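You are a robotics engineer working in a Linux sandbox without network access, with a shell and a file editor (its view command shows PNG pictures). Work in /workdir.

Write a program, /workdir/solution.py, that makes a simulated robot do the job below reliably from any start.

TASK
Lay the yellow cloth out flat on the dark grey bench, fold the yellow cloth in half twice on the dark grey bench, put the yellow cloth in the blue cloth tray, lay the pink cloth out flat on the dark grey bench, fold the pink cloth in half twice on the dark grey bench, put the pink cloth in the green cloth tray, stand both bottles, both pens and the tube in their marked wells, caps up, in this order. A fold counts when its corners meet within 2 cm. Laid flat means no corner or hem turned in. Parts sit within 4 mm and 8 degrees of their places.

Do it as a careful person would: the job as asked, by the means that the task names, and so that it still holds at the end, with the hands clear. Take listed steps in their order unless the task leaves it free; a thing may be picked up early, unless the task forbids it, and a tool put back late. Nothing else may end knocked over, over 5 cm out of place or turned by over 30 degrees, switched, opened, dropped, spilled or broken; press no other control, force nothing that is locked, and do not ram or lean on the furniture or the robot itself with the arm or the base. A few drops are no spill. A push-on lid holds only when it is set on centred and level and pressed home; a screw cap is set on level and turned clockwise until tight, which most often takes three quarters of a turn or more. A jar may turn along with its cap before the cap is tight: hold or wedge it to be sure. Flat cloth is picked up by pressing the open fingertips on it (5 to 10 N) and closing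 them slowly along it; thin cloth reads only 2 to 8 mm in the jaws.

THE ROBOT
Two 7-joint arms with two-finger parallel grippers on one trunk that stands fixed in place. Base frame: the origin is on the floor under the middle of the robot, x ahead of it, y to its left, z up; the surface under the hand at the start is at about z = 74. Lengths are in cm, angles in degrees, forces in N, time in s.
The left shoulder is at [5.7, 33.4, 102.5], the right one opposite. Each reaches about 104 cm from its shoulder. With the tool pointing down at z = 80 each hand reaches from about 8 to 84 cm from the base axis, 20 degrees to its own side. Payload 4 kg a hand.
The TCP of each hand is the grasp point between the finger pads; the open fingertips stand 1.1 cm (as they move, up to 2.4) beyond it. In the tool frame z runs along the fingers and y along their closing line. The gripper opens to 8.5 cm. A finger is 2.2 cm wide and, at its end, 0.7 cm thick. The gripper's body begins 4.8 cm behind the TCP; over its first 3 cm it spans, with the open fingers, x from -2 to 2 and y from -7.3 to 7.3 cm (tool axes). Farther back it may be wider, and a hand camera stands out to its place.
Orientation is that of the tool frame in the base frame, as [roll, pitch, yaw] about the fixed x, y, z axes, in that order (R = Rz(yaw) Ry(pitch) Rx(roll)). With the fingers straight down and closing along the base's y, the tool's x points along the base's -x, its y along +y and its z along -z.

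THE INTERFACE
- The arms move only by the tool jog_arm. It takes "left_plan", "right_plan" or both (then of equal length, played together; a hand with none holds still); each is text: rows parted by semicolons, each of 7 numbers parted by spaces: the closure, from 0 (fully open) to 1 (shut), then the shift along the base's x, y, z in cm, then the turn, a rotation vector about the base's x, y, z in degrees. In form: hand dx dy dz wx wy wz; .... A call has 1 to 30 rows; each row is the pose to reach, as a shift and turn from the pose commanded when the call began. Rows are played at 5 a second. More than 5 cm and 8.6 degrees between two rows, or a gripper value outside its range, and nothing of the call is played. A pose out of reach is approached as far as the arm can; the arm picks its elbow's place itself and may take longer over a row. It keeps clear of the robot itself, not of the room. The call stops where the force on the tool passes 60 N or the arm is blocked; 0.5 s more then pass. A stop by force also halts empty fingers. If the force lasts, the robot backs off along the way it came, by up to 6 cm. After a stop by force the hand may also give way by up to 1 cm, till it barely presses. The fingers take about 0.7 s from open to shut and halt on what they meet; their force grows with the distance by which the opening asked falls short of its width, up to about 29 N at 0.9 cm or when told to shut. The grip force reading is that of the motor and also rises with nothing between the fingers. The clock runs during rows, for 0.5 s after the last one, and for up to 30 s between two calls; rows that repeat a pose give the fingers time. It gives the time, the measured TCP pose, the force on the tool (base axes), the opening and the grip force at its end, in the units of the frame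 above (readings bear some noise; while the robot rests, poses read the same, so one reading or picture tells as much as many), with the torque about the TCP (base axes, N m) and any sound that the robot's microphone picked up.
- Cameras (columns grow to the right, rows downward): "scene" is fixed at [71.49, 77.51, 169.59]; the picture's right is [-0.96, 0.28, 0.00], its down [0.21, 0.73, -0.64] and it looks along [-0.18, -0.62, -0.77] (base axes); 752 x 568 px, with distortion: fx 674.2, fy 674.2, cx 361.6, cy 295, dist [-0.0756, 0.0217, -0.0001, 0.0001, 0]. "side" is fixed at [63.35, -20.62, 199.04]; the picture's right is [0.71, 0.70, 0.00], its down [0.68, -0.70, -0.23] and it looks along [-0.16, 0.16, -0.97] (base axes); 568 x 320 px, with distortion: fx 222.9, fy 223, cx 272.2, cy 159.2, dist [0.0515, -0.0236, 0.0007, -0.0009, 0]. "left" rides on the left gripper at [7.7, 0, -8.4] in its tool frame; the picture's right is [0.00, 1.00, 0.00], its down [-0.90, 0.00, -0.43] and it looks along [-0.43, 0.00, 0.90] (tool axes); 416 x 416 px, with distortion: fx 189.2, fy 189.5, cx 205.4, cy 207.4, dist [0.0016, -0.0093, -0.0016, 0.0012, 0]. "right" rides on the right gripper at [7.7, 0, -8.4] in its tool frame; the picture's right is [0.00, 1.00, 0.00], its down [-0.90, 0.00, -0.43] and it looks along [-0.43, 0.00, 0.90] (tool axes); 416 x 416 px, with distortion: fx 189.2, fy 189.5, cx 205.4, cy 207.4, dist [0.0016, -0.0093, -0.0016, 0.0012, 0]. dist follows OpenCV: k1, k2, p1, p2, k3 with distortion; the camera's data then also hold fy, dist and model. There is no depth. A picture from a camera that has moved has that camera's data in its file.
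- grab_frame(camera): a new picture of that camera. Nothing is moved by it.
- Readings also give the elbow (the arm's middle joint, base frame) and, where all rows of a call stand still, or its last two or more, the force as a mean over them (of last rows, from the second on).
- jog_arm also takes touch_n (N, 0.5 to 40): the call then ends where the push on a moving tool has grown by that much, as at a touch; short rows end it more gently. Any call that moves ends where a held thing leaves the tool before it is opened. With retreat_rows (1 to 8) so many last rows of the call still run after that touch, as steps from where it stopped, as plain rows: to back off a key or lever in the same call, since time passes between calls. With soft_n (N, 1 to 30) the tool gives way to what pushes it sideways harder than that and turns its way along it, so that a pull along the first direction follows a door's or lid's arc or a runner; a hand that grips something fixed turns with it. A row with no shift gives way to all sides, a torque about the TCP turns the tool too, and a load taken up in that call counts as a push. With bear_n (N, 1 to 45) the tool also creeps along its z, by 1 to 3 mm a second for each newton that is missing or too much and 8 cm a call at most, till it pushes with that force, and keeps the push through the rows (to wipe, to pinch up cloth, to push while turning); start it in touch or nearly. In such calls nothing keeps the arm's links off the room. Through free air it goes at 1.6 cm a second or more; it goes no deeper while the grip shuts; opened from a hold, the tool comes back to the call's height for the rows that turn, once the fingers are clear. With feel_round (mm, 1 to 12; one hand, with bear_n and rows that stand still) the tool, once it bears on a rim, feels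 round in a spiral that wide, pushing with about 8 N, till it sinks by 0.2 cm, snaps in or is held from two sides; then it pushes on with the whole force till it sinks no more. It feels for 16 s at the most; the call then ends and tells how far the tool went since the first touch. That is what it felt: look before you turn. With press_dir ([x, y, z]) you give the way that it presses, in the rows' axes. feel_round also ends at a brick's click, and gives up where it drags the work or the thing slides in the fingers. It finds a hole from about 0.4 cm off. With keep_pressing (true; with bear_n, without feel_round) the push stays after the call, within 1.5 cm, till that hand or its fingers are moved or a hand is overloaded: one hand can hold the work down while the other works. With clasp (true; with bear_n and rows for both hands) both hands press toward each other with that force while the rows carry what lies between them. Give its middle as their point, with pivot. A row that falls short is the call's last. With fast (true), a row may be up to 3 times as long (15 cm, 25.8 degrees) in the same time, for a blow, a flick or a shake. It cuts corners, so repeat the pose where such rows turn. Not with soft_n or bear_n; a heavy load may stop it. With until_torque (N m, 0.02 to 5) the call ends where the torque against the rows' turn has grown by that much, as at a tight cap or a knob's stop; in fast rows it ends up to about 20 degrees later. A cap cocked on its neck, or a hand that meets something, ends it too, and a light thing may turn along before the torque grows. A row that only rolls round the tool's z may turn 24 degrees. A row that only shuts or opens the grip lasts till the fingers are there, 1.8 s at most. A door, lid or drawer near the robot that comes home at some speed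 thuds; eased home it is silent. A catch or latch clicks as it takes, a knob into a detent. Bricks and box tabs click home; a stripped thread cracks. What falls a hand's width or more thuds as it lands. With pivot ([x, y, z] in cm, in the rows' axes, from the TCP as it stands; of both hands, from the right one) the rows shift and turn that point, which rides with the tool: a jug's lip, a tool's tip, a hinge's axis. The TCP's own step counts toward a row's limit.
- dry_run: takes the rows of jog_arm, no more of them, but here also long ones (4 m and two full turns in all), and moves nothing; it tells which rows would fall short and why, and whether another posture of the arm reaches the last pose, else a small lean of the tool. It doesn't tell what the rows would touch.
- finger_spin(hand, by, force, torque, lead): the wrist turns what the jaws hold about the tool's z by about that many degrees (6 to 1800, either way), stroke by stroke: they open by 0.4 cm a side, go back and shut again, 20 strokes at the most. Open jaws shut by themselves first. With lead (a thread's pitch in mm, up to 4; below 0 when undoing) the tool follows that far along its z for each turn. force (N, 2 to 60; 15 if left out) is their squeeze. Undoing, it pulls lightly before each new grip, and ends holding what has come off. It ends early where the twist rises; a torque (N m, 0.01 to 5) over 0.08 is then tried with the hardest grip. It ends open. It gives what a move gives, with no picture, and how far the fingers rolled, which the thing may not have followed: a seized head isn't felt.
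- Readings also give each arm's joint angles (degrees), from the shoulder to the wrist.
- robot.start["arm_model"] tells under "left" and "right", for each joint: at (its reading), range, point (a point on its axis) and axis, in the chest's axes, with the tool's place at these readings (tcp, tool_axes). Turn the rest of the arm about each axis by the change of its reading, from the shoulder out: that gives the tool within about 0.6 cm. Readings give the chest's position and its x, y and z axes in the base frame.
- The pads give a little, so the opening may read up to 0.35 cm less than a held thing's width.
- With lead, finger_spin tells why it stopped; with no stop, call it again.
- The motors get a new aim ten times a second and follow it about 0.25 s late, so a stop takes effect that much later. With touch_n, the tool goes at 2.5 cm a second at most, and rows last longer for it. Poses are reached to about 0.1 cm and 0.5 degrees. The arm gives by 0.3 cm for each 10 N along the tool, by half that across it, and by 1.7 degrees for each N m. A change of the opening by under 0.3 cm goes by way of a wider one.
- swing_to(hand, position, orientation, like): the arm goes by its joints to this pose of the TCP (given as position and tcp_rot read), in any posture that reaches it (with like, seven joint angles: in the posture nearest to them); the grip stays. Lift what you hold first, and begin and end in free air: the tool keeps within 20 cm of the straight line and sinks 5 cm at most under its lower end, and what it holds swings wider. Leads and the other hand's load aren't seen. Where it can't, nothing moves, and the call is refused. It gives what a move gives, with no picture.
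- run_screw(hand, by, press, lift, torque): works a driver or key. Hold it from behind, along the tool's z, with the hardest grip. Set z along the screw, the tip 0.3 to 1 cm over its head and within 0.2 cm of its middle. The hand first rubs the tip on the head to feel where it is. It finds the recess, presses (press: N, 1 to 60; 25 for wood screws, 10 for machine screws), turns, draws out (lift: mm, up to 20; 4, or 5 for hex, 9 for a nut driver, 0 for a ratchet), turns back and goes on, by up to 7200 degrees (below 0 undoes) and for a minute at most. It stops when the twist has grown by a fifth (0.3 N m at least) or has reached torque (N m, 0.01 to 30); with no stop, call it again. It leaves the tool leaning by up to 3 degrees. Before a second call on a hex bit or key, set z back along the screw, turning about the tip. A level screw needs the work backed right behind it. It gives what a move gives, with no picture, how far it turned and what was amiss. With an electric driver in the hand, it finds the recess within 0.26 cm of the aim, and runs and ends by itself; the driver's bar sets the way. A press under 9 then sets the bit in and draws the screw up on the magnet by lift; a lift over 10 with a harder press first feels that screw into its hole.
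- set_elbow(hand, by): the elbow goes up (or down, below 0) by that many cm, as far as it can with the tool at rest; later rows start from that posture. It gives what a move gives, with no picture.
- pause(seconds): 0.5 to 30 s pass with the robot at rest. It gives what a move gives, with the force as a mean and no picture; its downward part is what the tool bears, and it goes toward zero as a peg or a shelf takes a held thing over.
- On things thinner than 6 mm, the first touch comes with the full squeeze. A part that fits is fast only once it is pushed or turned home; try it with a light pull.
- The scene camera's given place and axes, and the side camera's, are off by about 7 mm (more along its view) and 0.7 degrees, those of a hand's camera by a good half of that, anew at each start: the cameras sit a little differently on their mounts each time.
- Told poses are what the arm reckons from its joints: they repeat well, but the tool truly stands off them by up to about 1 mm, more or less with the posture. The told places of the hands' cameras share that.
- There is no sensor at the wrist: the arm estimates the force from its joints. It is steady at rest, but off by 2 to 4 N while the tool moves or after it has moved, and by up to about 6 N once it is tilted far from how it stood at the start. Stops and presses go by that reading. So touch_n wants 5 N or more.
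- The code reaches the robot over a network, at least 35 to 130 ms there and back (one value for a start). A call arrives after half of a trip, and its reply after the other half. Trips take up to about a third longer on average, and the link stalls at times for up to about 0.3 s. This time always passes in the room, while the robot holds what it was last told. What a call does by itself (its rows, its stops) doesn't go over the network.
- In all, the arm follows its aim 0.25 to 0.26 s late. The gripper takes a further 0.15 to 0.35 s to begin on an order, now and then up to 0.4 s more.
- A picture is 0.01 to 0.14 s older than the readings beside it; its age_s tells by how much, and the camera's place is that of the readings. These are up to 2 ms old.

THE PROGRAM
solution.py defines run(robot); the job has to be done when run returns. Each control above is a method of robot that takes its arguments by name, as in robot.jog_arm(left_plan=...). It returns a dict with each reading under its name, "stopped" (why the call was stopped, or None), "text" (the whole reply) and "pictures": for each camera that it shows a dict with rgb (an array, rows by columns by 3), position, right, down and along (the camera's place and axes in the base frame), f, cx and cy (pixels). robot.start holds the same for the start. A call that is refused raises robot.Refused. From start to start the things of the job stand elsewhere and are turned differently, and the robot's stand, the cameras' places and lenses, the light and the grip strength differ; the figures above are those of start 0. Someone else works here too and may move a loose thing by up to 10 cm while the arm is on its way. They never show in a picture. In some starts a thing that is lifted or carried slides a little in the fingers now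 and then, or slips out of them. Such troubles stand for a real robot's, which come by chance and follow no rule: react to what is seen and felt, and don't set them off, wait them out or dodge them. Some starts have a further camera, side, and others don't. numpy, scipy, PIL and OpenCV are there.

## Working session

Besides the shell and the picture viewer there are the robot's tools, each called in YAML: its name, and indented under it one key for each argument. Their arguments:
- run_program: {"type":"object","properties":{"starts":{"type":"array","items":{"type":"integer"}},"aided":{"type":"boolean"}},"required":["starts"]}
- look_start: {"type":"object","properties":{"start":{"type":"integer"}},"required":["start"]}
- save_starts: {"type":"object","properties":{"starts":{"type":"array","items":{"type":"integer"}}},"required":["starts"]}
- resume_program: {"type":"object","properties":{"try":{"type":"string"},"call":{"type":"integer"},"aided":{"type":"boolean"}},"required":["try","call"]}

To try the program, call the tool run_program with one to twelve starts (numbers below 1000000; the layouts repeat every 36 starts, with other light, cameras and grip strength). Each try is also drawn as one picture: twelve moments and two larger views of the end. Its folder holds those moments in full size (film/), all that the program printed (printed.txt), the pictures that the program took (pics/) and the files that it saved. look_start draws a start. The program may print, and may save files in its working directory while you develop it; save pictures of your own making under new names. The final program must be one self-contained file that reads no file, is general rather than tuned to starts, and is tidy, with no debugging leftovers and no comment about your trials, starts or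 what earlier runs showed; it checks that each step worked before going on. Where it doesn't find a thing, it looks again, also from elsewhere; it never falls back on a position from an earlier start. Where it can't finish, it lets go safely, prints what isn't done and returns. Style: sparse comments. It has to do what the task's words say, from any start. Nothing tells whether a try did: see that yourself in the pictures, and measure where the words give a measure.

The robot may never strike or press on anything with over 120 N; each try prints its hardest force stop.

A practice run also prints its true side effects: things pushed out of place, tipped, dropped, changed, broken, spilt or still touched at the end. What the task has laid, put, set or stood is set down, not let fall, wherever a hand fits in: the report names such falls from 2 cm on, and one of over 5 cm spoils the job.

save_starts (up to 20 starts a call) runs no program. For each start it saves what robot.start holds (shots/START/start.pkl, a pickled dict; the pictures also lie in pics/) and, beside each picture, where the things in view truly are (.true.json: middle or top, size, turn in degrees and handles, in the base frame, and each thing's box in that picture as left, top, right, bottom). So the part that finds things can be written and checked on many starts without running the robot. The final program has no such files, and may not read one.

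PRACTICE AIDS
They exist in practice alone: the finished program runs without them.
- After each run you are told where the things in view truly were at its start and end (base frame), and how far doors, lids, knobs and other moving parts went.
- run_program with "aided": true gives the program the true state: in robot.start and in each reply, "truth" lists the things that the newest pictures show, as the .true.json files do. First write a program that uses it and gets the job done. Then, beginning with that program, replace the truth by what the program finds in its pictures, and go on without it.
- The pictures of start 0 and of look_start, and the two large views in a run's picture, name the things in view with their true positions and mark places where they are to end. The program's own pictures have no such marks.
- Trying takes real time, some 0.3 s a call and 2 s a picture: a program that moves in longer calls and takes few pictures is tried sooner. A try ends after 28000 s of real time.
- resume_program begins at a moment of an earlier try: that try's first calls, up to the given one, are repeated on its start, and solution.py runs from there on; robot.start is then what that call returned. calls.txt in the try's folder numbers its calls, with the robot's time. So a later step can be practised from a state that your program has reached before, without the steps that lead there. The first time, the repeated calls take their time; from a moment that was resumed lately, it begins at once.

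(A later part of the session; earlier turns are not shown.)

```bash
cd /workdir; ls dev; cat dev/lib.py dev/ed.py dev/sv.py; ls runs | tail -30
```

```text
base.py
build.py
col.py
cz.py
e1.py
e10.py
e11.py
e12.py
e13.py
e14.py
e15.py
e16.py
e17.py
e2.py
e3.py
e4.py
e5.py
e6.py
e7.py
e8.py
e9.py
ed.py
kits.py
lay.py
layouts.py
lib.py
mock.py
mont.py
orth.py
ov.py
reach.py
rounds.py
stat.py
sv.py
t1.py
t10.py
t11.py
t12.py
t2.py
t3.py
t4.py
t5.py
t6.py
t7.py
t8.py
t9.py
vw.py
x1.py
x2.py
x3.py
x4.py
import sys,glob,json,pickle,os,numpy as np,cv2
os.chdir('/workdir/v')
exec(''.join(open(f).read() for f in sorted(glob.glob('/workdir/src/*.py'))))
def log(*a): print(*[np.round(x, 2).tolist() if isinstance(x, (np.ndarray, float)) else x for x in a])
def loadpic(f):
    p=json.load(open(f[:-4]+'.json')); p['rgb']=np.ascontiguousarray(cv2.imread(f)[...,::-1]); return p
def truth(s): return json.load(open(f'/workdir/shots/{s%36}/all.json'))
def survey(run,hand):
    vs=[View(p,h,np.zeros(6)) for h,p in pickle.load(open(f'/workdir/runs/{run}/views.pkl','rb')) if h==hand]
    return vs
def save(im,name='a'):
    cv2.imwrite(f'/workdir/v/{name}.png',im[...,::-1] if im.ndim==3 else im)
def states(run):
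    """(call, colour, views, true corners) for each SEEN of a run"""
    run=glob.glob('/workdir/runs/'+run)[0]
    f=open(run+'/seen.pkl','rb'); seen=[]
    while True:
        try: seen.append(pickle.load(f))
        except EOFError: break
    L=open(run+'/log.txt').read().splitlines()
    mounts=dict(zip(HANDS,[np.array(eval(l[6:l.index(']')+1])) for l in L if l.startswith('mount')]))
    grabs=[int(l.split()[0][1:]) for l in L if l.startswith('#') and ' grab ' in l]
    fs=sorted(glob.glob(run+'/pics/*.png'),key=lambda f:int(os.path.basename(f).split('_')[0])); fs=fs[len(fs)-len(grabs):]
    out={}
    for n,col,rim,c in seen:
        vs=[]
        for k in (n-1,n):
            if k in grabs:
                f=fs[grabs.index(k)]; h=f.split('_')[-1][:-4]
                if h in HANDS: vs.append(View(loadpic(f),h,mounts.get(h,np.zeros(6))))
        out[n]=(col,vs,c)
    return out
def crop(im,m,half=19,S=300):
    M=np.array([[-2*half/S/CELL,0,(m[1]+half-MAP_CORNER[1])/CELL],[0,-2*half/S/CELL,(m[0]+half-MAP_CORNER[0])/CELL]])
    return cv2.warpAffine(im,M,(S,S),flags=cv2.INTER_LINEAR|cv2.WARP_INVERSE_MAP)
def px(p,m,half=19,S=300): return (int((m[1]-p[1]+half)/(2*half)*S),int((m[0]-p[0]+half)/(2*half)*S))
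def pics(run):
    fs=sorted(glob.glob(f'/workdir/runs/{run}/pics/*.png'),key=lambda f:int(os.path.basename(f).split('_')[0]))
    L=open(f'/workdir/runs/{run}/log.txt').read().splitlines()
    g=[i for i,l in enumerate(L) if l.startswith('#') and ' grab ' in l]
    return fs[len(fs)-len(g):],g,L
def before(run,key):
    """(line, picture file, mount, block) for each log line that starts with key"""
    fs,g,L=pics(run); out=[]; mount=np.zeros(6); block=None
    for i,l in enumerate(L):
        if l.startswith('wells'): mount=np.array(eval(l.split('mount ')[1].split(' misses')[0])); block=Block(*eval(l.split('block ')[1].split(' mount')[0]))
        if l.startswith(key): out.append((l,fs[max(j for j,x in enumerate(g) if x<i)],mount,block))
    return out
def sub(p,a,b):
    p='/workdir/src/'+p if '/' not in p else p
    s=open(p).read(); assert s.count(a)==1,(p,s.count(a),a); open(p,'w').write(s.replace(a,b))
def between(p,a,b,new):
    p='/workdir/src/'+p if '/' not in p else p
    s=open(p).read(); i=s.index(a); j=s.index(b,i) if b else len(s); open(p,'w').write(s[:i]+new+s[j:])
# sv.py RUN [size] [slice]: ortho pictures at each SEEN, true corners marked
import sys,glob,pickle,cv2,numpy as np,os
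sys.path.insert(0,'/workdir/dev')
from vw import *
S=int(sys.argv[2]) if len(sys.argv)>2 else 220
rows=[]
for name in sys.argv[1].split(','):
    run=glob.glob('/workdir/runs/'+name)[0] if '_' in name else glob.glob('/workdir/runs/'+name+'*')[0]
    f=open(run+'/seen.pkl','rb'); seen=[]
    while True:
        try: seen.append(pickle.load(f))
        except EOFError: break
    seen=eval('seen['+(sys.argv[3] if len(sys.argv)>3 else ':')+']')
    fs=sorted(glob.glob(run+'/pics/*.png'),key=lambda f:int(os.path.basename(f).split('_')[0]))
    grabs=[int(l.split()[0][1:]) for l in open(run+'/log.txt') if l.startswith('#') and ' grab ' in l]
    fs=fs[len(fs)-len(grabs):]
    ims=[]
    for n,col,rim,c in seen:
        m=(rim.min(0)+rim.max(0))/2; half=max(19,np.ptp(rim,axis=0).max()/2+1)
        im=tile(fs[grabs.index(n)],m[0],m[1],half,S,run)
        im[-16:,:90]=0; cv2.putText(im,'#%d'%n,(3,S-4),0,.45,(0,255,255))
        for k,p in enumerate(c):
            cv2.putText(im,str(k),(int((m[1]-p[1]+half)/(2*half)*S)-3,int((m[0]-p[0]+half)/(2*half)*S)+4),0,.35,(0,0,255))
        ims.append(im)
    cols=max(1,1560//S); ims+=[ims[0]*0]*(-len(ims)%cols)
    rows+=[np.hstack(ims[i:i+cols]) for i in range(0,len(ims),cols)]
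cv2.imwrite('/workdir/v/a.png',np.vstack(rows))
035_start29
035_start4
035_start5
036_start1
036_start11
036_start14
036_start16
036_start23
036_start29
036_start30
036_start4
036_start5
037_start12
037_start3
037_start32
037_start34
037_start7
037_start8
038_start1
038_start11
038_start12
038_start14
038_start16
038_start23
038_start29
038_start3
038_start30
038_start4
038_start5
038_start8
```

```bash
cd /workdir; for s in 8 12; do echo == $s; grep -E "^(GRIP|LOOK|HOVER|INSERT|STANDS|ASIDE|TRUE|find)|feel_round" runs/038_start$s/log.txt | cut -c1-230 | tail -n +6; done
```

```text
== 8
ASIDE cleaner bottle [44.65, 1.77, 74.0] [37.99, 11.3, 74.0]
GRIP cleaner bottle [5.7, 150.0, 0.0, 150.0, 0.0] tried 0
LOOK cleaner bottle [44.68, 1.88, 78.75] [0.0, 0.0, 1.0] 0.83 [0.61, 0.93, 0.97] TRUE [[44.8, 1.8, 78.7], -17.0, 0]
TRUE block [[69.3, 22.4, 75.5], 69.0]
GRIP alcohol bottle [5.7, 150.0, 10.0, 150.0, 10.0] tried 0
LOOK alcohol bottle [31.32, 23.52, 78.7] [0.0, 0.0, 1.0] 0.81 [0.73, 0.78, 0.94] TRUE [[31.5, 23.5, 78.7], -11.0, 0]
HOVER alcohol bottle well [64.9, 18.19] expect z 83.2 TRUE [[65.0, 18.1, 83.1], -11.0, 0]
INSERT alcohol bottle height 0.02 off [0.01, 0.07]
STANDS alcohol bottle [0.76, 0.47, 0.97] TRUE [[65.1, 18.1, 79.2], 0]
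TRUE block [[69.3, 22.4, 75.5], 70.0]
GRIP cleaner bottle [5.7, 105.0, 0.0, 105.0, 0.0] tried 0
LOOK cleaner bottle [38.0, 11.41, 78.75] [0.0, 0.0, 1.0] 0.71 [0.23, 0.94, 0.95] TRUE [[38.1, 11.3, 78.7], -18.0, 0]
HOVER cleaner bottle well [66.87, 23.47] expect z 83.25 TRUE [[66.9, 23.3, 83.2], -17.0, 0]
INSERT cleaner bottle height 0.01 off [0.02, 0.01]
STANDS cleaner bottle [0.24, 0.91, 0.95] TRUE [[67.0, 23.3, 79.2], 0]
TRUE block [[69.3, 22.4, 75.5], 70.0]
GRIP flux pen [8.5, 119.45, 45.0, 120.0, -45.0] tried 0
LOOK flux pen [46.36, 27.75, 74.8] [0.51, -0.86, 0.0] 0.7 [0.87, 0.63, 0.61] TRUE [[46.2, 28.0, 74.8], 31.0, 90]
HOVER flux pen well [70.66, 18.94] expect z 84.75 TRUE [[70.5, 18.8, 84.3], -51.0, 2]
#71 jog_ 37s t=135.7 l 70.0 21.0 87.3 y117 l21,-40 F-2,2,7 w1.60/32  {'bear_n': 9, 'feel_round': 5, 'press_dir': [0, 0, -1]} 
INSERT flux pen height 2.51 off [0.29, 0.37]
TRUE block [[69.3, 22.4, 75.5], 70.0]
HOVER flux pen well [70.65, 18.93] expect z 84.75 TRUE [[70.7, 18.7, 84.5], -51.0, 2]
#78 jog_ 36s t=164.2 l 69.6 21.1 87.1 y119 l22,-40 F-1,2,6 w1.60/31  {'bear_n': 9, 'feel_round': 5, 'press_dir': [0, 0, -1]} 
INSERT flux pen height 2.34 off [-0.12, 0.53]
TRUE block [[69.3, 22.4, 75.5], 70.0]
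HOVER flux pen well [70.65, 18.87] expect z 84.75 TRUE [[70.8, 18.5, 84.5], -51.0, 6]
#85 jog_ 37s t=192.9 l 69.9 20.8 87.1 y119 l22,-40 F-4,3,6 w1.60/31  {'bear_n': 9, 'feel_round': 5, 'press_dir': [0, 0, -1]} 
INSERT flux pen height 2.33 off [0.22, 0.31]
TRUE block [[69.3, 22.4, 75.5], 70.0]
GRIP flux pen [8.5, 120.41, 45.0, 120.0, -45.0] tried 0
LOOK flux pen [46.64, 27.33, 74.8] [0.5, -0.87, 0.0] 0.71 [0.88, 0.66, 0.6] TRUE [[46.5, 27.6, 74.8], 31.0, 90]
HOVER flux pen well [70.66, 18.94] expect z 84.75 TRUE [[70.8, 18.5, 84.4], -51.0, 6]
#102 jog_ 38s t=241.0 l 69.7 21.1 87.3 y118 l21,-41 F-3,2,5 w1.56/34  {'bear_n': 9, 'feel_round': 5, 'press_dir': [0, 0, -1]} 
INSERT flux pen height 2.55 off [-0.02, 0.51]
TRUE block [[69.3, 22.4, 75.5], 70.0]
HOVER flux pen well [70.7, 18.91] expect z 84.75 TRUE [[70.9, 18.3, 84.6], -51.0, 8]
#109 jog_ 39s t=269.6 l 69.6 21.0 87.1 y118 l22,-40 F-2,2,7 w1.56/33  {'bear_n': 9, 'feel_round': 5, 'press_dir': [0, 0, -1]} 
INSERT flux pen height 2.29 off [-0.1, 0.4]
TRUE block [[69.3, 22.4, 75.5], 70.0]
HOVER flux pen well [70.67, 18.88] expect z 84.75 TRUE [[71.0, 18.1, 84.9], -49.0, 12]
#116 jog_ 36s t=298.8 l 69.7 21.0 86.7 y121 l23,-39 F-5,2,7 w1.60/34  {'bear_n': 9, 'feel_round': 5, 'press_dir': [0, 0, -1]} 
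INSERT flux pen height 1.91 off [0.12, 0.39]
TRUE block [[69.3, 22.3, 75.5], 70.0]
GRIP flux pen [8.5, 120.07, 45.0, 120.0, -45.0] tried 0
LOOK flux pen [47.02, 26.67, 74.8] [0.49, -0.87, 0.0] 0.7 [0.87, 0.64, 0.58] TRUE [[46.9, 26.9, 74.8], 30.0, 90]
HOVER flux pen well [70.71, 18.91] expect z 84.75 TRUE [[70.6, 18.7, 84.3], -51.0, 1]
INSERT flux pen height 0.44 off [0.01, -0.0]
STANDS flux pen [0.68, -0.39, 0.84] TRUE [[70.6, 18.9, 80.7], 0]
TRUE block [[69.3, 22.3, 75.5], 70.0]
GRIP oil pen [6.0, 73.24, 10.0, 105.0, -80.0] tried 0
LOOK oil pen [47.1, 13.16, 74.8] [-0.29, -0.96, 0.0] 0.68 [0.85, 0.8, 0.4] TRUE [[47.0, 13.2, 74.8], -16.0, 90]
HOVER oil pen well [72.7, 24.32] expect z 84.75 TRUE [[72.7, 24.2, 84.7], -70.0, 0]
INSERT oil pen height 1.09 off [0.2, 0.09]
TRUE block [[69.4, 22.3, 75.5], 69.0]
HOVER oil pen well [72.76, 24.27] expect z 84.75 TRUE [[72.7, 24.2, 84.6], -70.0, 0]
INSERT oil pen height 1.02 off [0.17, 0.11]
TRUE block [[69.4, 22.3, 75.5], 69.0]
HOVER oil pen well [72.78, 24.21] expect z 84.75 TRUE [[72.7, 24.1, 84.6], -68.0, 0]
INSERT oil pen height 1.19 off [0.27, 0.08]
TRUE block [[69.4, 22.3, 75.5], 69.0]
GRIP oil pen [6.0, 73.31, 20.0, 105.0, -70.0] tried 0
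LOOK oil pen [47.12, 13.22, 74.8] [-0.29, -0.96, 0.0] 0.68 [0.85, 0.83, 0.35] TRUE [[47.1, 13.2, 74.8], -17.0, 90]
HOVER oil pen well [72.89, 24.2] expect z 84.75 TRUE [[73.0, 24.1, 84.8], -67.0, 1]
INSERT oil pen height 0.02 off [-0.06, -0.03]
STANDS oil pen [0.24, -0.3, 0.75] TRUE [[72.9, 24.1, 80.7], 0]
TRUE block [[69.4, 22.3, 75.5], 69.0]
GRIP swab tube [5.7, 105.0, 0.0, 105.0, 0.0] tried 0
LOOK swab tube [38.51, 36.06, 78.1] [0.0, 0.0, 1.0] 0.7 [0.83, 0.96, 0.29] TRUE [[38.6, 36.0, 78.1], 178.0, 0]
HOVER swab tube well [68.97, 28.48] expect z 82.6 TRUE [[68.9, 28.3, 82.5], 178.0, 0]
INSERT swab tube height 0.93 off [0.03, -0.04]
TRUE block [[69.4, 22.3, 75.5], 69.0]
HOVER swab tube well [69.0, 28.44] expect z 82.6 TRUE [[69.0, 28.5, 81.6], -174.0, 0]
INSERT swab tube height 0.93 off [0.05, 0.02]
TRUE block [[69.4, 22.3, 75.5], 69.0]
HOVER swab tube well [68.97, 28.43] expect z 82.6 TRUE [[69.0, 28.5, 81.7], -175.0, 0]
INSERT swab tube height 0.91 off [0.07, -0.04]
TRUE block [[69.4, 22.3, 75.5], 69.0]
GRIP swab tube [5.7, 105.0, 0.0, 105.0, 0.0] tried 0
LOOK swab tube [38.43, 36.24, 78.1] [0.0, 0.0, 1.0] 0.69 [0.83, 0.97, 0.27] TRUE [[38.5, 36.2, 78.1], -174.0, 0]
HOVER swab tube well [68.98, 28.48] expect z 82.6 TRUE [[69.0, 28.3, 82.6], -175.0, 0]
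INSERT swab tube height -0.07 off [0.02, -0.04]
STANDS swab tube [-0.21, 0.94, 0.96] TRUE [[69.1, 28.3, 78.6], 0]
STANDS swab tube [-0.61, 0.93, 0.97] TRUE [[69.1, 28.3, 78.6], 0]
STANDS swab tube [-0.56, 0.93, 0.96] TRUE [[69.1, 28.3, 78.6], 0]
STANDS swab tube [-0.49, 0.88, 0.96] TRUE [[69.1, 28.3, 78.6], 0]
find swab tube None None 0 None
find swab tube None None 0 None
find swab tube [61.66, 72.88, 78.1] [0.0, 0.0, 1.0] -0.27 [-0.97, 0.22, 0.02]
find swab tube [61.72, 73.0, 78.1] [0.0, 0.0, 1.0] -0.27 [-0.97, 0.19, -0.02]
find swab tube [61.72, 73.0, 78.1] [0.0, 0.0, 1.0] -0.27 [-0.97, 0.19, -0.02]
find swab tube [37.46, 48.24, 78.1] [0.0, 0.0, 1.0] -0.29 [-0.99, 0.74, -0.62]
find swab tube [71.55, 32.25, 75.3] [-0.93, -0.38, 0.0] -0.1 [-0.8, 0.62, 0.43]
== 12
ASIDE swab tube [46.42, -1.31, 74.0] [53.0, 7.8, 74.0]
GRIP swab tube [5.7, 150.0, 0.0, 150.0, 0.0] tried 0
LOOK swab tube [46.1, -1.43, 78.1] [0.0, 0.0, 1.0] 0.43 [-0.27, 0.91, 0.95] TRUE [[46.4, -1.3, 78.1], 65.0, 0]
TRUE block [[68.6, 21.8, 75.5], -5.0]
GRIP alcohol bottle [5.7, 150.0, 0.0, 150.0, 0.0] tried 0
LOOK alcohol bottle [44.27, 6.4, 78.7] [0.0, 0.0, 1.0] 0.78 [0.67, 0.71, 0.96] TRUE [[44.6, 6.4, 78.7], 11.0, 0]
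HOVER alcohol bottle well [63.35, 24.7] expect z 83.2 TRUE [[63.6, 24.7, 83.1], 11.0, 0]
INSERT alcohol bottle height 0.03 off [-0.03, 0.01]
STANDS alcohol bottle [0.76, 0.32, 0.97] TRUE [[63.5, 24.7, 79.2], 0]
TRUE block [[68.6, 21.8, 75.5], -5.0]
GRIP cleaner bottle [5.7, 150.0, 0.0, 150.0, 0.0] tried 0
LOOK cleaner bottle [54.29, 23.53, 78.75] [0.0, 0.0, 1.0] 0.63 [-0.0, 0.96, 0.94] TRUE [[54.5, 23.6, 78.7], 74.0, 0]
HOVER cleaner bottle well [68.96, 24.24] expect z 83.25 TRUE [[69.1, 24.3, 83.2], 74.0, 0]
INSERT cleaner bottle height 0.02 off [-0.01, -0.01]
STANDS cleaner bottle [-0.2, 0.95, 0.96] TRUE [[69.1, 24.2, 79.2], 0]
STANDS cleaner bottle [0.24, 0.9, 0.94] TRUE [[69.1, 24.2, 79.2], 0]
TRUE block [[68.6, 21.8, 75.5], -5.0]
GRIP flux pen [8.5, 102.98, 45.0, 120.0, -45.0] tried 0
LOOK flux pen [43.36, 18.81, 74.8] [0.21, -0.98, 0.0] 0.76 [0.82, 0.66, 0.8] TRUE [[43.3, 19.3, 74.8], 13.0, 90]
HOVER flux pen well [65.66, 19.36] expect z 84.75 TRUE [[65.7, 19.3, 84.2], -51.0, 1]
INSERT flux pen height 0.52 off [0.05, -0.05]
STANDS flux pen [0.67, -0.4, 0.85] TRUE [[65.6, 19.4, 80.7], 0]
TRUE block [[68.6, 21.8, 75.5], -5.0]
GRIP oil pen [8.5, 89.56, 45.0, 105.0, -45.0] tried 0
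LOOK oil pen [38.18, 24.12, 74.8] [-0.02, -1.0, 0.0] 0.73 [0.68, 0.68, 0.82] TRUE [[38.2, 24.7, 74.8], 0.0, 90]
HOVER oil pen well [71.38, 18.88] expect z 84.75 TRUE [[71.3, 18.8, 84.2], -67.0, 1]
INSERT oil pen height 0.53 off [0.03, -0.08]
STANDS oil pen [-0.1, -0.49, 0.96] TRUE [[71.3, 19.2, 80.7], 0]
STANDS oil pen [-0.31, -0.23, 0.87] TRUE [[71.3, 19.2, 80.7], 0]
STANDS oil pen [0.19, -0.09, 0.92] TRUE [[71.3, 19.2, 80.7], 0]
TRUE block [[68.6, 21.8, 75.5], -5.0]
GRIP swab tube [6.8, 180.0, -10.0, 210.0, -10.0] tried 0
LOOK swab tube [52.99, 7.73, 78.1] [0.0, 0.0, 1.0] 0.32 [-0.38, 0.52, 0.94] TRUE [[53.2, 7.8, 78.1], 65.0, 0]
HOVER swab tube well [74.43, 23.78] expect z 82.6 TRUE [[74.5, 23.9, 82.6], 95.0, 0]
#111 jog_ 46s t=202.0 l 74.9 23.5 82.2 y210 l9,6 F0,4,7 w2.57/24  {'bear_n': 9, 'feel_round': 5, 'press_dir': [0, 0, -1]} 
INSERT swab tube height -0.03 off [0.62, -0.17]
STANDS swab tube [-0.73, 0.91, 0.93] TRUE [[75.2, 23.8, 78.6], 0]
STANDS swab tube [-0.35, 0.73, 0.85] TRUE [[75.2, 23.8, 78.6], 0]
STANDS swab tube [-0.38, 0.71, 0.95] TRUE [[75.2, 23.8, 78.6], 0]
STANDS swab tube [-0.46, 0.42, 0.92] TRUE [[75.2, 23.8, 78.6], 0]
find swab tube None None 0 None
find swab tube [36.32, 59.65, 78.1] [0.0, 0.0, 1.0] -0.27 [-0.97, 0.68, -0.36]
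find swab tube [72.04, 64.04, 78.1] [0.0, 0.0, 1.0] -0.28 [-0.98, 0.59, 0.64]
find swab tube [7.13, 34.75, 78.1] [0.0, 0.0, 1.0] -0.28 [-0.98, 0.07, 0.64]
find swab tube [77.33, 22.8, 75.3] [-0.13, -0.99, 0.0] -0.16 [-0.86, 0.88, 0.2]
find swab tube [77.33, 22.8, 75.3] [-0.13, -0.99, 0.0] -0.16 [-0.86, 0.88, 0.2]
find swab tube [77.3, 22.81, 75.3] [-0.13, -0.99, 0.0] -0.16 [-0.86, 0.89, 0.2]
```

```bash
cd /workdir; sed -n '/^#55 /,$p' runs/038_start16/log.txt | cut -c1-260 | head -90
```

```text
#55 grab 1s t=143.2 right  
SEEN yellow area 738 [27.3, 26.8, 27.0, 26.8] dent 0.42 whole FLAT TRUE 1.0 74.8 [27.0, 27.4, 27.4, 27.0] at [[60.4, 6.8, 74.4], [60.1, -20.2, 74.1], [32.7, -21.1, 74.3], [33.4, 6.3, 74.1]]
ROUND hem_grips [([36.9, 4.1], True), ([36.3, -19.4], True)]
#56 jog_ 3s t=145.1 l 36.8 4.0 87.0 y88 l-0,0 F-0,-1,1 w5.98/0 r 36.3 -19.4 87.0 y-92 l-0,-0 F2,1,1 w6.05/0   
#57 jog_ 3s t=147.0 l 37.0 4.2 76.8 y88 l-0,-0 F0,-1,0 w5.98/0 r 36.4 -19.4 76.7 y-92 l-0,-0 F-2,1,-0 w6.05/0   
#58 jog_ 6s t=148.7 l 37.0 4.1 76.0 y88 l0,-0 F-1,1,8 w6.05/2 r 36.4 -19.4 76.0 y-92 l-0,-0 F-1,-0,8 w6.09/1  {'bear_n': 8, 'press_dir': [0, 0, -1]} 
#59 jog_ 56s t=162.3 l 37.0 4.0 76.6 y89 l0,-0 F-0,-1,9 w0.24/29 r 36.5 -19.3 76.6 y-92 l0,-0 F1,1,9 w0.49/5  {'bear_n': 8, 'press_dir': [0, 0, -1]} 
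#60 jog_ 10s t=164.3 r 36.5 -19.4 76.6 y-92 l0,-0 F-0,3,-0 w0.32/29   
#61 jog_ 17s t=168.2 l 71.0 5.3 100.2 y90 l11,-5 F-1,-1,-2 w0.24/28 r 70.8 -18.3 100.1 y-90 l6,1 F-1,1,-1 w0.32/29   
#62 jog_ 5s t=169.5 l 70.9 5.7 100.2 y90 l11,-5 F-1,-3,-1 w0.24/29 r 70.9 -18.6 100.1 y-90 l6,1 F-1,4,-2 w0.32/29  {'touch_n': 5} stopped in row 3 (right hand): the force on the tool changed by as much as was asked; the commanded pose now lies on the row's lin
LAY whole True way -1.0 span 23.34 taut 24.27 variant (1.0, 13, 6)
#63 jog_ 22s t=174.1 l 45.3 5.3 77.4 y90 l0,-0 F1,-0,9 w0.24/29 r 45.0 -18.4 77.0 y-91 l0,-0 F-0,1,1 w0.32/29   
#64 jog_ 8s t=175.6 l 45.2 5.4 77.4 y90 l0,0 F1,0,8 w0.24/29 r 45.1 -18.3 76.6 y-91 l1,-0 F-1,-0,7 w0.32/28  {'bear_n': 8, 'press_dir': [0, 0, -1]} 
#65 jog_ 10s t=178.2 l 41.5 5.4 77.1 y90 l12,-0 F-0,-1,-1 w5.98/0 r 41.5 -18.4 76.3 y-91 l13,-0 F0,2,1 w6.12/0   
#66 jog_ 5s t=179.9 l 35.5 5.4 76.0 y90 l13,-0 F1,-0,2 w6.16/0 r 35.4 -18.4 75.6 y-91 l13,-0 F2,2,3 w6.23/0  {'bear_n': 8, 'press_dir': [0, 0, -1]} 
#67 jog_ 3s t=181.2 l 35.5 5.5 82.0 y90 l12,-0 F-1,-1,-1 w5.98/0 r 35.5 -18.4 82.0 y-91 l13,-0 F-1,-0,-3 w5.98/0   
#68 jog_ 3s t=183.5 l 46.0 5.9 107.0 y90 l0,0 F-2,-1,-1 w8.50/0 r 46.0 -19.0 107.0 y-91 l0,-0 F-2,3,-1 w8.50/0   
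#69 grab 2s t=183.5 left  
#70 grab 1s t=183.5 right  
SEEN yellow area 740 [27.1, 27.4, 27.2, 26.5] dent 0.4 whole FLAT TRUE 1.0 74.9 [27.5, 26.8, 27.2, 27.5] at [[61.0, 7.2, 74.3], [60.3, -20.3, 74.1], [33.5, -20.1, 74.1], [33.5, 7.1, 74.1]]
FOLD True 90 [([47.1, 5.0, 76.0], 89, [-0.0, -0.0]), ([46.6, -18.3, 76.0], -91, [-0.0, -0.0])]
#71 jog_ 2s t=185.6 l 47.1 5.0 87.1 y89 l-0,-0 F-1,-0,0 w5.98/0 r 46.6 -18.3 87.0 y-91 l-0,0 F-1,1,0 w6.05/0   
#72 jog_ 2s t=186.7 l 47.1 5.0 76.7 y88 l-0,0 F-1,-1,0 w5.98/0 r 46.6 -18.2 76.8 y-91 l-0,0 F-1,1,1 w6.05/0   
#73 jog_ 6s t=188.5 l 47.2 5.0 76.0 y88 l-0,0 F-2,0,8 w6.09/2 r 46.6 -18.3 76.0 y-92 l-0,-0 F-2,0,8 w6.16/3  {'bear_n': 8, 'press_dir': [0, 0, -1]} 
#74 jog_ 18s t=193.6 l 47.3 5.0 76.6 y89 l0,0 F-1,-1,8 w0.24/29 r 46.7 -18.2 76.5 y-92 l1,0 F-1,1,8 w0.24/29  {'bear_n': 8, 'press_dir': [0, 0, -1]} 
#75 jog_ 12s t=195.6 l 38.9 7.2 90.5 y90 l-0,0 F-0,-0,0 w0.24/28 r 38.9 -16.2 90.5 y-90 l0,-0 F0,0,-0 w0.24/28   
#76 jog_ 17s t=198.7 l 55.0 7.1 77.6 y90 l0,0 F-1,0,-0 w0.24/29 r 55.0 -16.0 77.6 y-90 l1,0 F-1,0,-1 w0.24/28   
#77 jog_ 8s t=200.5 l 55.0 7.1 77.6 y90 l0,0 F-1,0,0 w3.04/0 r 55.0 -16.0 77.6 y-90 l1,0 F-2,0,-2 w3.04/0   
#78 jog_ 4s t=202.4 l 57.0 7.1 85.6 y90 l0,0 F-1,-2,0 w3.04/0 r 57.0 -16.1 85.5 y-90 l1,0 F0,3,-1 w3.04/0   
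#79 jog_ 3s t=204.2 l 48.0 8.0 107.1 y90 l0,0 F-1,-0,-0 w8.50/0 r 48.0 -17.0 107.1 y-90 l0,-0 F1,1,-3 w8.50/0   
#80 grab 2s t=204.2 left  
#81 grab 1s t=204.2 right  
SEEN yellow area 370 [13.5, 26.4, 13.2, 27.8] dent 0.95 whole  TRUE 0.5 76.1 [26.5, 3.8, 27.1, 1.0] at [[43.6, 9.7, 74.1], [47.6, -16.5, 74.1], [44.2, -18.2, 74.3], [43.1, 8.9, 74.4]]
FOLD False 0 [([55.5, -4.1, 76.3], 181, [-16.0, -0.0]), ([44.3, -4.4, 76.2], -179, [8.0, 0.0])]
#82 jog_ 5s t=209.3 l 55.5 -4.2 86.9 y182 l-14,-2 F-0,1,1 w6.05/0 r 44.2 -4.4 86.9 y-178 l8,0 F0,2,-0 w6.05/0   
#83 jog_ 4s t=210.7 l 55.5 -4.2 77.0 y181 l-16,-0 F-1,0,1 w6.05/0 r 44.3 -4.5 76.8 y-178 l8,0 F1,1,1 w6.05/0   
#84 jog_ 8s t=212.4 l 55.6 -4.2 76.2 y181 l-16,-1 F-2,2,9 w6.12/2 r 44.3 -4.3 76.2 y-178 l8,0 F-1,-2,9 w6.12/2  {'bear_n': 8, 'press_dir': [0, 0, -1]} 
#85 jog_ 29s t=217.4 l 55.7 -4.2 76.8 y182 l-16,-0 F-2,1,8 w0.32/28 r 44.4 -4.2 76.7 y-178 l8,1 F0,1,8 w1.29/28  {'bear_n': 8, 'press_dir': [0, 0, -1]} 
#86 jog_ 19s t=220.2 l 55.2 4.7 90.5 y181 l-16,-0 F-0,0,-0 w0.32/28 r 43.9 4.5 90.4 y-178 l8,0 F1,2,-1 w1.23/28   
#87 jog_ 23s t=223.9 l 55.3 -11.2 77.6 y182 l-11,-5 F-1,-1,1 w0.32/29 r 44.1 -11.3 77.6 y-178 l8,1 F-1,2,-0 w1.23/27   
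#88 jog_ 9s t=225.7 l 55.3 -11.2 77.6 y182 l-11,-5 F-0,-1,1 w3.01/0 r 44.1 -11.3 77.6 y-178 l8,1 F-1,2,-0 w3.04/0   
#89 jog_ 4s t=226.8 l 55.3 -13.2 85.5 y182 l-11,-5 F-0,-2,0 w3.01/0 r 44.0 -13.3 85.7 y-178 l8,1 F-0,1,-1 w3.04/0   
#90 jog_ 5s t=230.2 l 49.7 8.2 107.0 y182 l-0,0 F-1,1,-1 w8.50/0 r 49.7 -16.7 107.0 y-178 l-0,0 F0,0,-0 w8.50/0   
#91 grab 2s t=230.2 left  
#92 grab 1s t=230.2 right  
SEEN yellow area 191 [13.5, 12.6, 13.8, 16.0] dent 2.02 whole  TRUE 0.26 77.3 [1.2, 5.9, 4.9, 3.0] at [[45.9, 1.7, 74.2], [46.5, 0.7, 74.1], [44.8, -5.0, 74.1], [43.6, -0.2, 74.1]]
#93 jog_ 2s t=232.7 l 37.9 36.0 103.9 y150 l0,-0 F-2,-0,1 w8.50/0   
#94 jog_ 2s t=234.2 r 49.9 -9.7 87.0 y-184 l-0,-0 F-0,2,0 w6.05/0   
#95 jog_ 3s t=235.4 r 49.8 -9.6 76.8 y-184 l-0,0 F0,-0,-1 w6.05/0   
#96 jog_ 8s t=237.1 r 49.8 -9.6 76.1 y-184 l0,1 F-2,0,7 w6.12/2  {'bear_n': 8, 'press_dir': [0, 0, -1]} 
#97 jog_ 19s t=240.3 r 49.9 -9.7 76.8 y-184 l0,0 F-1,0,8 w1.12/27  {'bear_n': 8, 'press_dir': [0, 0, -1]} 
#98 jog_ 29s t=245.1 r 59.0 -34.5 77.5 y-180 l-0,0 F-0,-1,4 w0.80/26   
#99 jog_ 13s t=246.6 r 59.1 -34.5 77.4 y-180 l-0,0 F-0,0,7 w0.80/27  {'bear_n': 8, 'press_dir': [0, 0, -1]} 
#100 jog_ 20s t=249.2 r 59.1 -37.3 76.5 y-180 l0,1 F-2,3,5 w6.12/1   
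#101 jog_ 4s t=250.1 r 59.0 -37.5 81.8 y-180 l0,-0 F1,-0,-4 w6.05/0   
#102 jog_ 2s t=251.7 r 52.1 -34.5 100.0 y-180 l0,0 F-1,2,-3 w8.47/0   
#103 grab 1s t=251.7 right  
SEEN yellow area 168 [14.7, 13.4, 11.5, 12.5] dent 1.61 whole  TRUE 0.24 78.9 [0.2, 2.1, 1.0, 2.5] at [[54.1, -25.7, 74.6], [54.2, -25.8, 74.5], [53.5, -27.8, 74.5], [52.5, -27.6, 74.7]]
```

```bash
cd /workdir; for s in 1 4 5 11 14 16 23 29 30; do echo == $s; sed -n '/^FOLD True/,$p' runs/038_start$s/log.txt | grep -E "^SEEN|bear_n" | cut -c1-200 | sed 's/{.bear.*//' | awk '/^SEEN/ || /\/2[0-9]|\/3[0-9]/' ; done; ls runs/038_start1 runs/038_start1/film; python3 dev/sv.py 038_start1,038_start14,038_start16,038_start30 380 -4:
```

```text
== 1
#87 jog_ 57s t=286.8 l 46.5 10.6 76.5 y91 l0,-0 F-0,2,8 w0.24/26 r 46.9 -13.2 76.6 y-89 l0,0 F0,0,7 w0.24/27  
SEEN yellow area 385 [27.5, 13.6, 27.9, 13.6] dent 0.3 whole  TRUE 0.53 75.8 [27.5, 0.8, 27.9, 1.2] at [[44.1, 14.3, 74.1], [43.7, -13.2, 74.1], [43.1, -13.7, 74.3], [42.9, 14.2, 74.2]]
#98 jog_ 91s t=320.4 l 44.4 0.1 76.7 y181 l8,0 F2,1,7 w0.60/15 r 55.5 0.4 76.8 y-179 l-16,-0 F-4,0,9 w0.41/26  
SEEN yellow area 200 [13.5, 14.2, 13.9, 14.2] dent 0.47 whole  TRUE 0.27 76.9 [0.9, 2.4, 3.1, 0.7] at [[43.9, 5.3, 74.2], [44.4, 4.6, 74.1], [43.3, 2.5, 74.1], [43.3, 5.6, 74.4]]
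SEEN yellow area 175 [13.4, 12.2, 13.4, 13.8] dent 1.13 whole  TRUE 0.25 77.4 [1.8, 2.8, 2.1, 0.7] at [[53.7, -20.5, 74.5], [55.5, -20.7, 74.5], [53.2, -22.3, 74.5], [53.1, -20.2, 74.5]]
== 4
== 5
== 11
== 14
#89 jog_ 23s t=233.7 l 46.7 -5.3 76.6 y89 l0,-0 F-1,0,8 w0.37/30 r 46.3 -28.6 76.6 y-91 l1,0 F-2,1,8 w0.33/29  
SEEN yellow area 362 [12.9, 27.5, 12.9, 27.9] dent 1.38 whole  TRUE 0.5 76.1 [27.1, 1.0, 27.1, 0.9] at [[45.1, -0.7, 74.3], [45.1, -27.8, 74.6], [45.6, -28.5, 74.1], [45.7, -1.4, 74.1]]
#100 jog_ 63s t=264.6 l 45.7 -14.9 76.7 y179 l0,-1 F1,-0,7 w0.41/19 r 57.0 -14.8 76.8 y-181 l-24,0 F1,0,8 w0.33/30  
SEEN yellow area 195 [13.5, 14.1, 13.7, 14.0] dent 0.98 whole  TRUE 0.28 77.3 [5.7, 5.4, 0.8, 1.8] at [[43.7, -9.4, 74.1], [43.1, -15.1, 74.1], [45.5, -10.3, 74.1], [45.5, -9.5, 74.3]]
#112 jog_ 22s t=291.8 r 49.8 -19.9 76.8 y-184 l0,-0 F1,0,9 w1.26/25  
#114 jog_ 8s t=298.5 r 64.0 -44.3 77.1 y-180 l-0,0 F-2,-0,7 w1.18/24  
SEEN yellow area 203 [15.5, 12.4, 15.4, 14.1] dent 1.53 whole  TRUE 0.28 79.9 [4.0, 2.6, 2.3, 5.2] at [[57.5, -36.9, 76.1], [56.3, -33.1, 75.6], [58.4, -31.6, 75.5], [59.9, -32.4, 77.1]]
== 16
#74 jog_ 18s t=193.6 l 47.3 5.0 76.6 y89 l0,0 F-1,-1,8 w0.24/29 r 46.7 -18.2 76.5 y-92 l1,0 F-1,1,8 w0.24/29  
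SEEN yellow area 370 [13.5, 26.4, 13.2, 27.8] dent 0.95 whole  TRUE 0.5 76.1 [26.5, 3.8, 27.1, 1.0] at [[43.6, 9.7, 74.1], [47.6, -16.5, 74.1], [44.2, -18.2, 74.3], [43.1, 8.9, 74.4]]
#85 jog_ 29s t=217.4 l 55.7 -4.2 76.8 y182 l-16,-0 F-2,1,8 w0.32/28 r 44.4 -4.2 76.7 y-178 l8,1 F0,1,8 w1.29/28  
SEEN yellow area 191 [13.5, 12.6, 13.8, 16.0] dent 2.02 whole  TRUE 0.26 77.3 [1.2, 5.9, 4.9, 3.0] at [[45.9, 1.7, 74.2], [46.5, 0.7, 74.1], [44.8, -5.0, 74.1], [43.6, -0.2, 74.1]]
#97 jog_ 19s t=240.3 r 49.9 -9.7 76.8 y-184 l0,0 F-1,0,8 w1.12/27  
#99 jog_ 13s t=246.6 r 59.1 -34.5 77.4 y-180 l-0,0 F-0,0,7 w0.80/27  
SEEN yellow area 168 [14.7, 13.4, 11.5, 12.5] dent 1.61 whole  TRUE 0.24 78.9 [0.2, 2.1, 1.0, 2.5] at [[54.1, -25.7, 74.6], [54.2, -25.8, 74.5], [53.5, -27.8, 74.5], [52.5, -27.6, 74.7]]
== 23
== 29
== 30
#97 jog_ 24s t=244.6 l 46.5 6.2 76.6 y91 l0,-0 F0,-1,6 w0.24/29 r 46.6 -17.0 76.6 y-89 l1,0 F-0,1,7 w0.24/29  
SEEN yellow area 402 [29.2, 12.8, 27.4, 15.6] dent 1.81 whole  TRUE 0.54 75.8 [5.0, 27.4, 4.6, 25.2] at [[45.8, 10.5, 74.1], [41.3, 8.4, 74.5], [44.0, -18.9, 74.1], [45.8, -14.7, 74.1]]
#108 jog_ 56s t=274.8 l 55.3 -3.9 76.7 y184 l-16,-1 F0,-0,8 w0.32/29 r 44.1 -4.4 76.7 y-177 l8,0 F-1,1,9 w0.43/29  
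SEEN yellow area 219 [16.1, 15.9, 14.5, 15.7] dent 4.2 whole  TRUE 0.3 77.0 [6.3, 1.4, 4.5, 5.8] at [[47.1, 2.6, 74.1], [41.8, -0.8, 74.5], [40.8, -1.7, 74.1], [45.1, -2.8, 75.1]]
#120 jog_ 19s t=298.3 r 49.0 -9.3 76.9 y-179 l0,-0 F-1,-1,8 w0.76/26  
#122 jog_ 9s t=304.6 r 54.2 -34.5 77.5 y-180 l-0,0 F0,2,8 w0.65/23  
SEEN yellow area 206 [14.6, 15.3, 17.4, 10.6] dent 2.02 whole  TRUE 0.3 76.9 [5.2, 2.7, 3.2, 5.0] at [[52.8, -25.4, 74.5], [48.1, -27.4, 75.5], [45.6, -28.2, 74.8], [48.8, -28.3, 74.9]]
runs/038_start1:
calls.txt
film
film.png
log.txt
pics
printed.txt
seen.pkl
solution.py
views.pkl

runs/038_start1/film:
00_0s.png
01_20s.png
02_73s.png
03_84s.png
04_113s.png
05_142s.png
06_175s.png
07_216s.png
08_248s.png
09_287s.png
10_338s.png
11_359s.png
```

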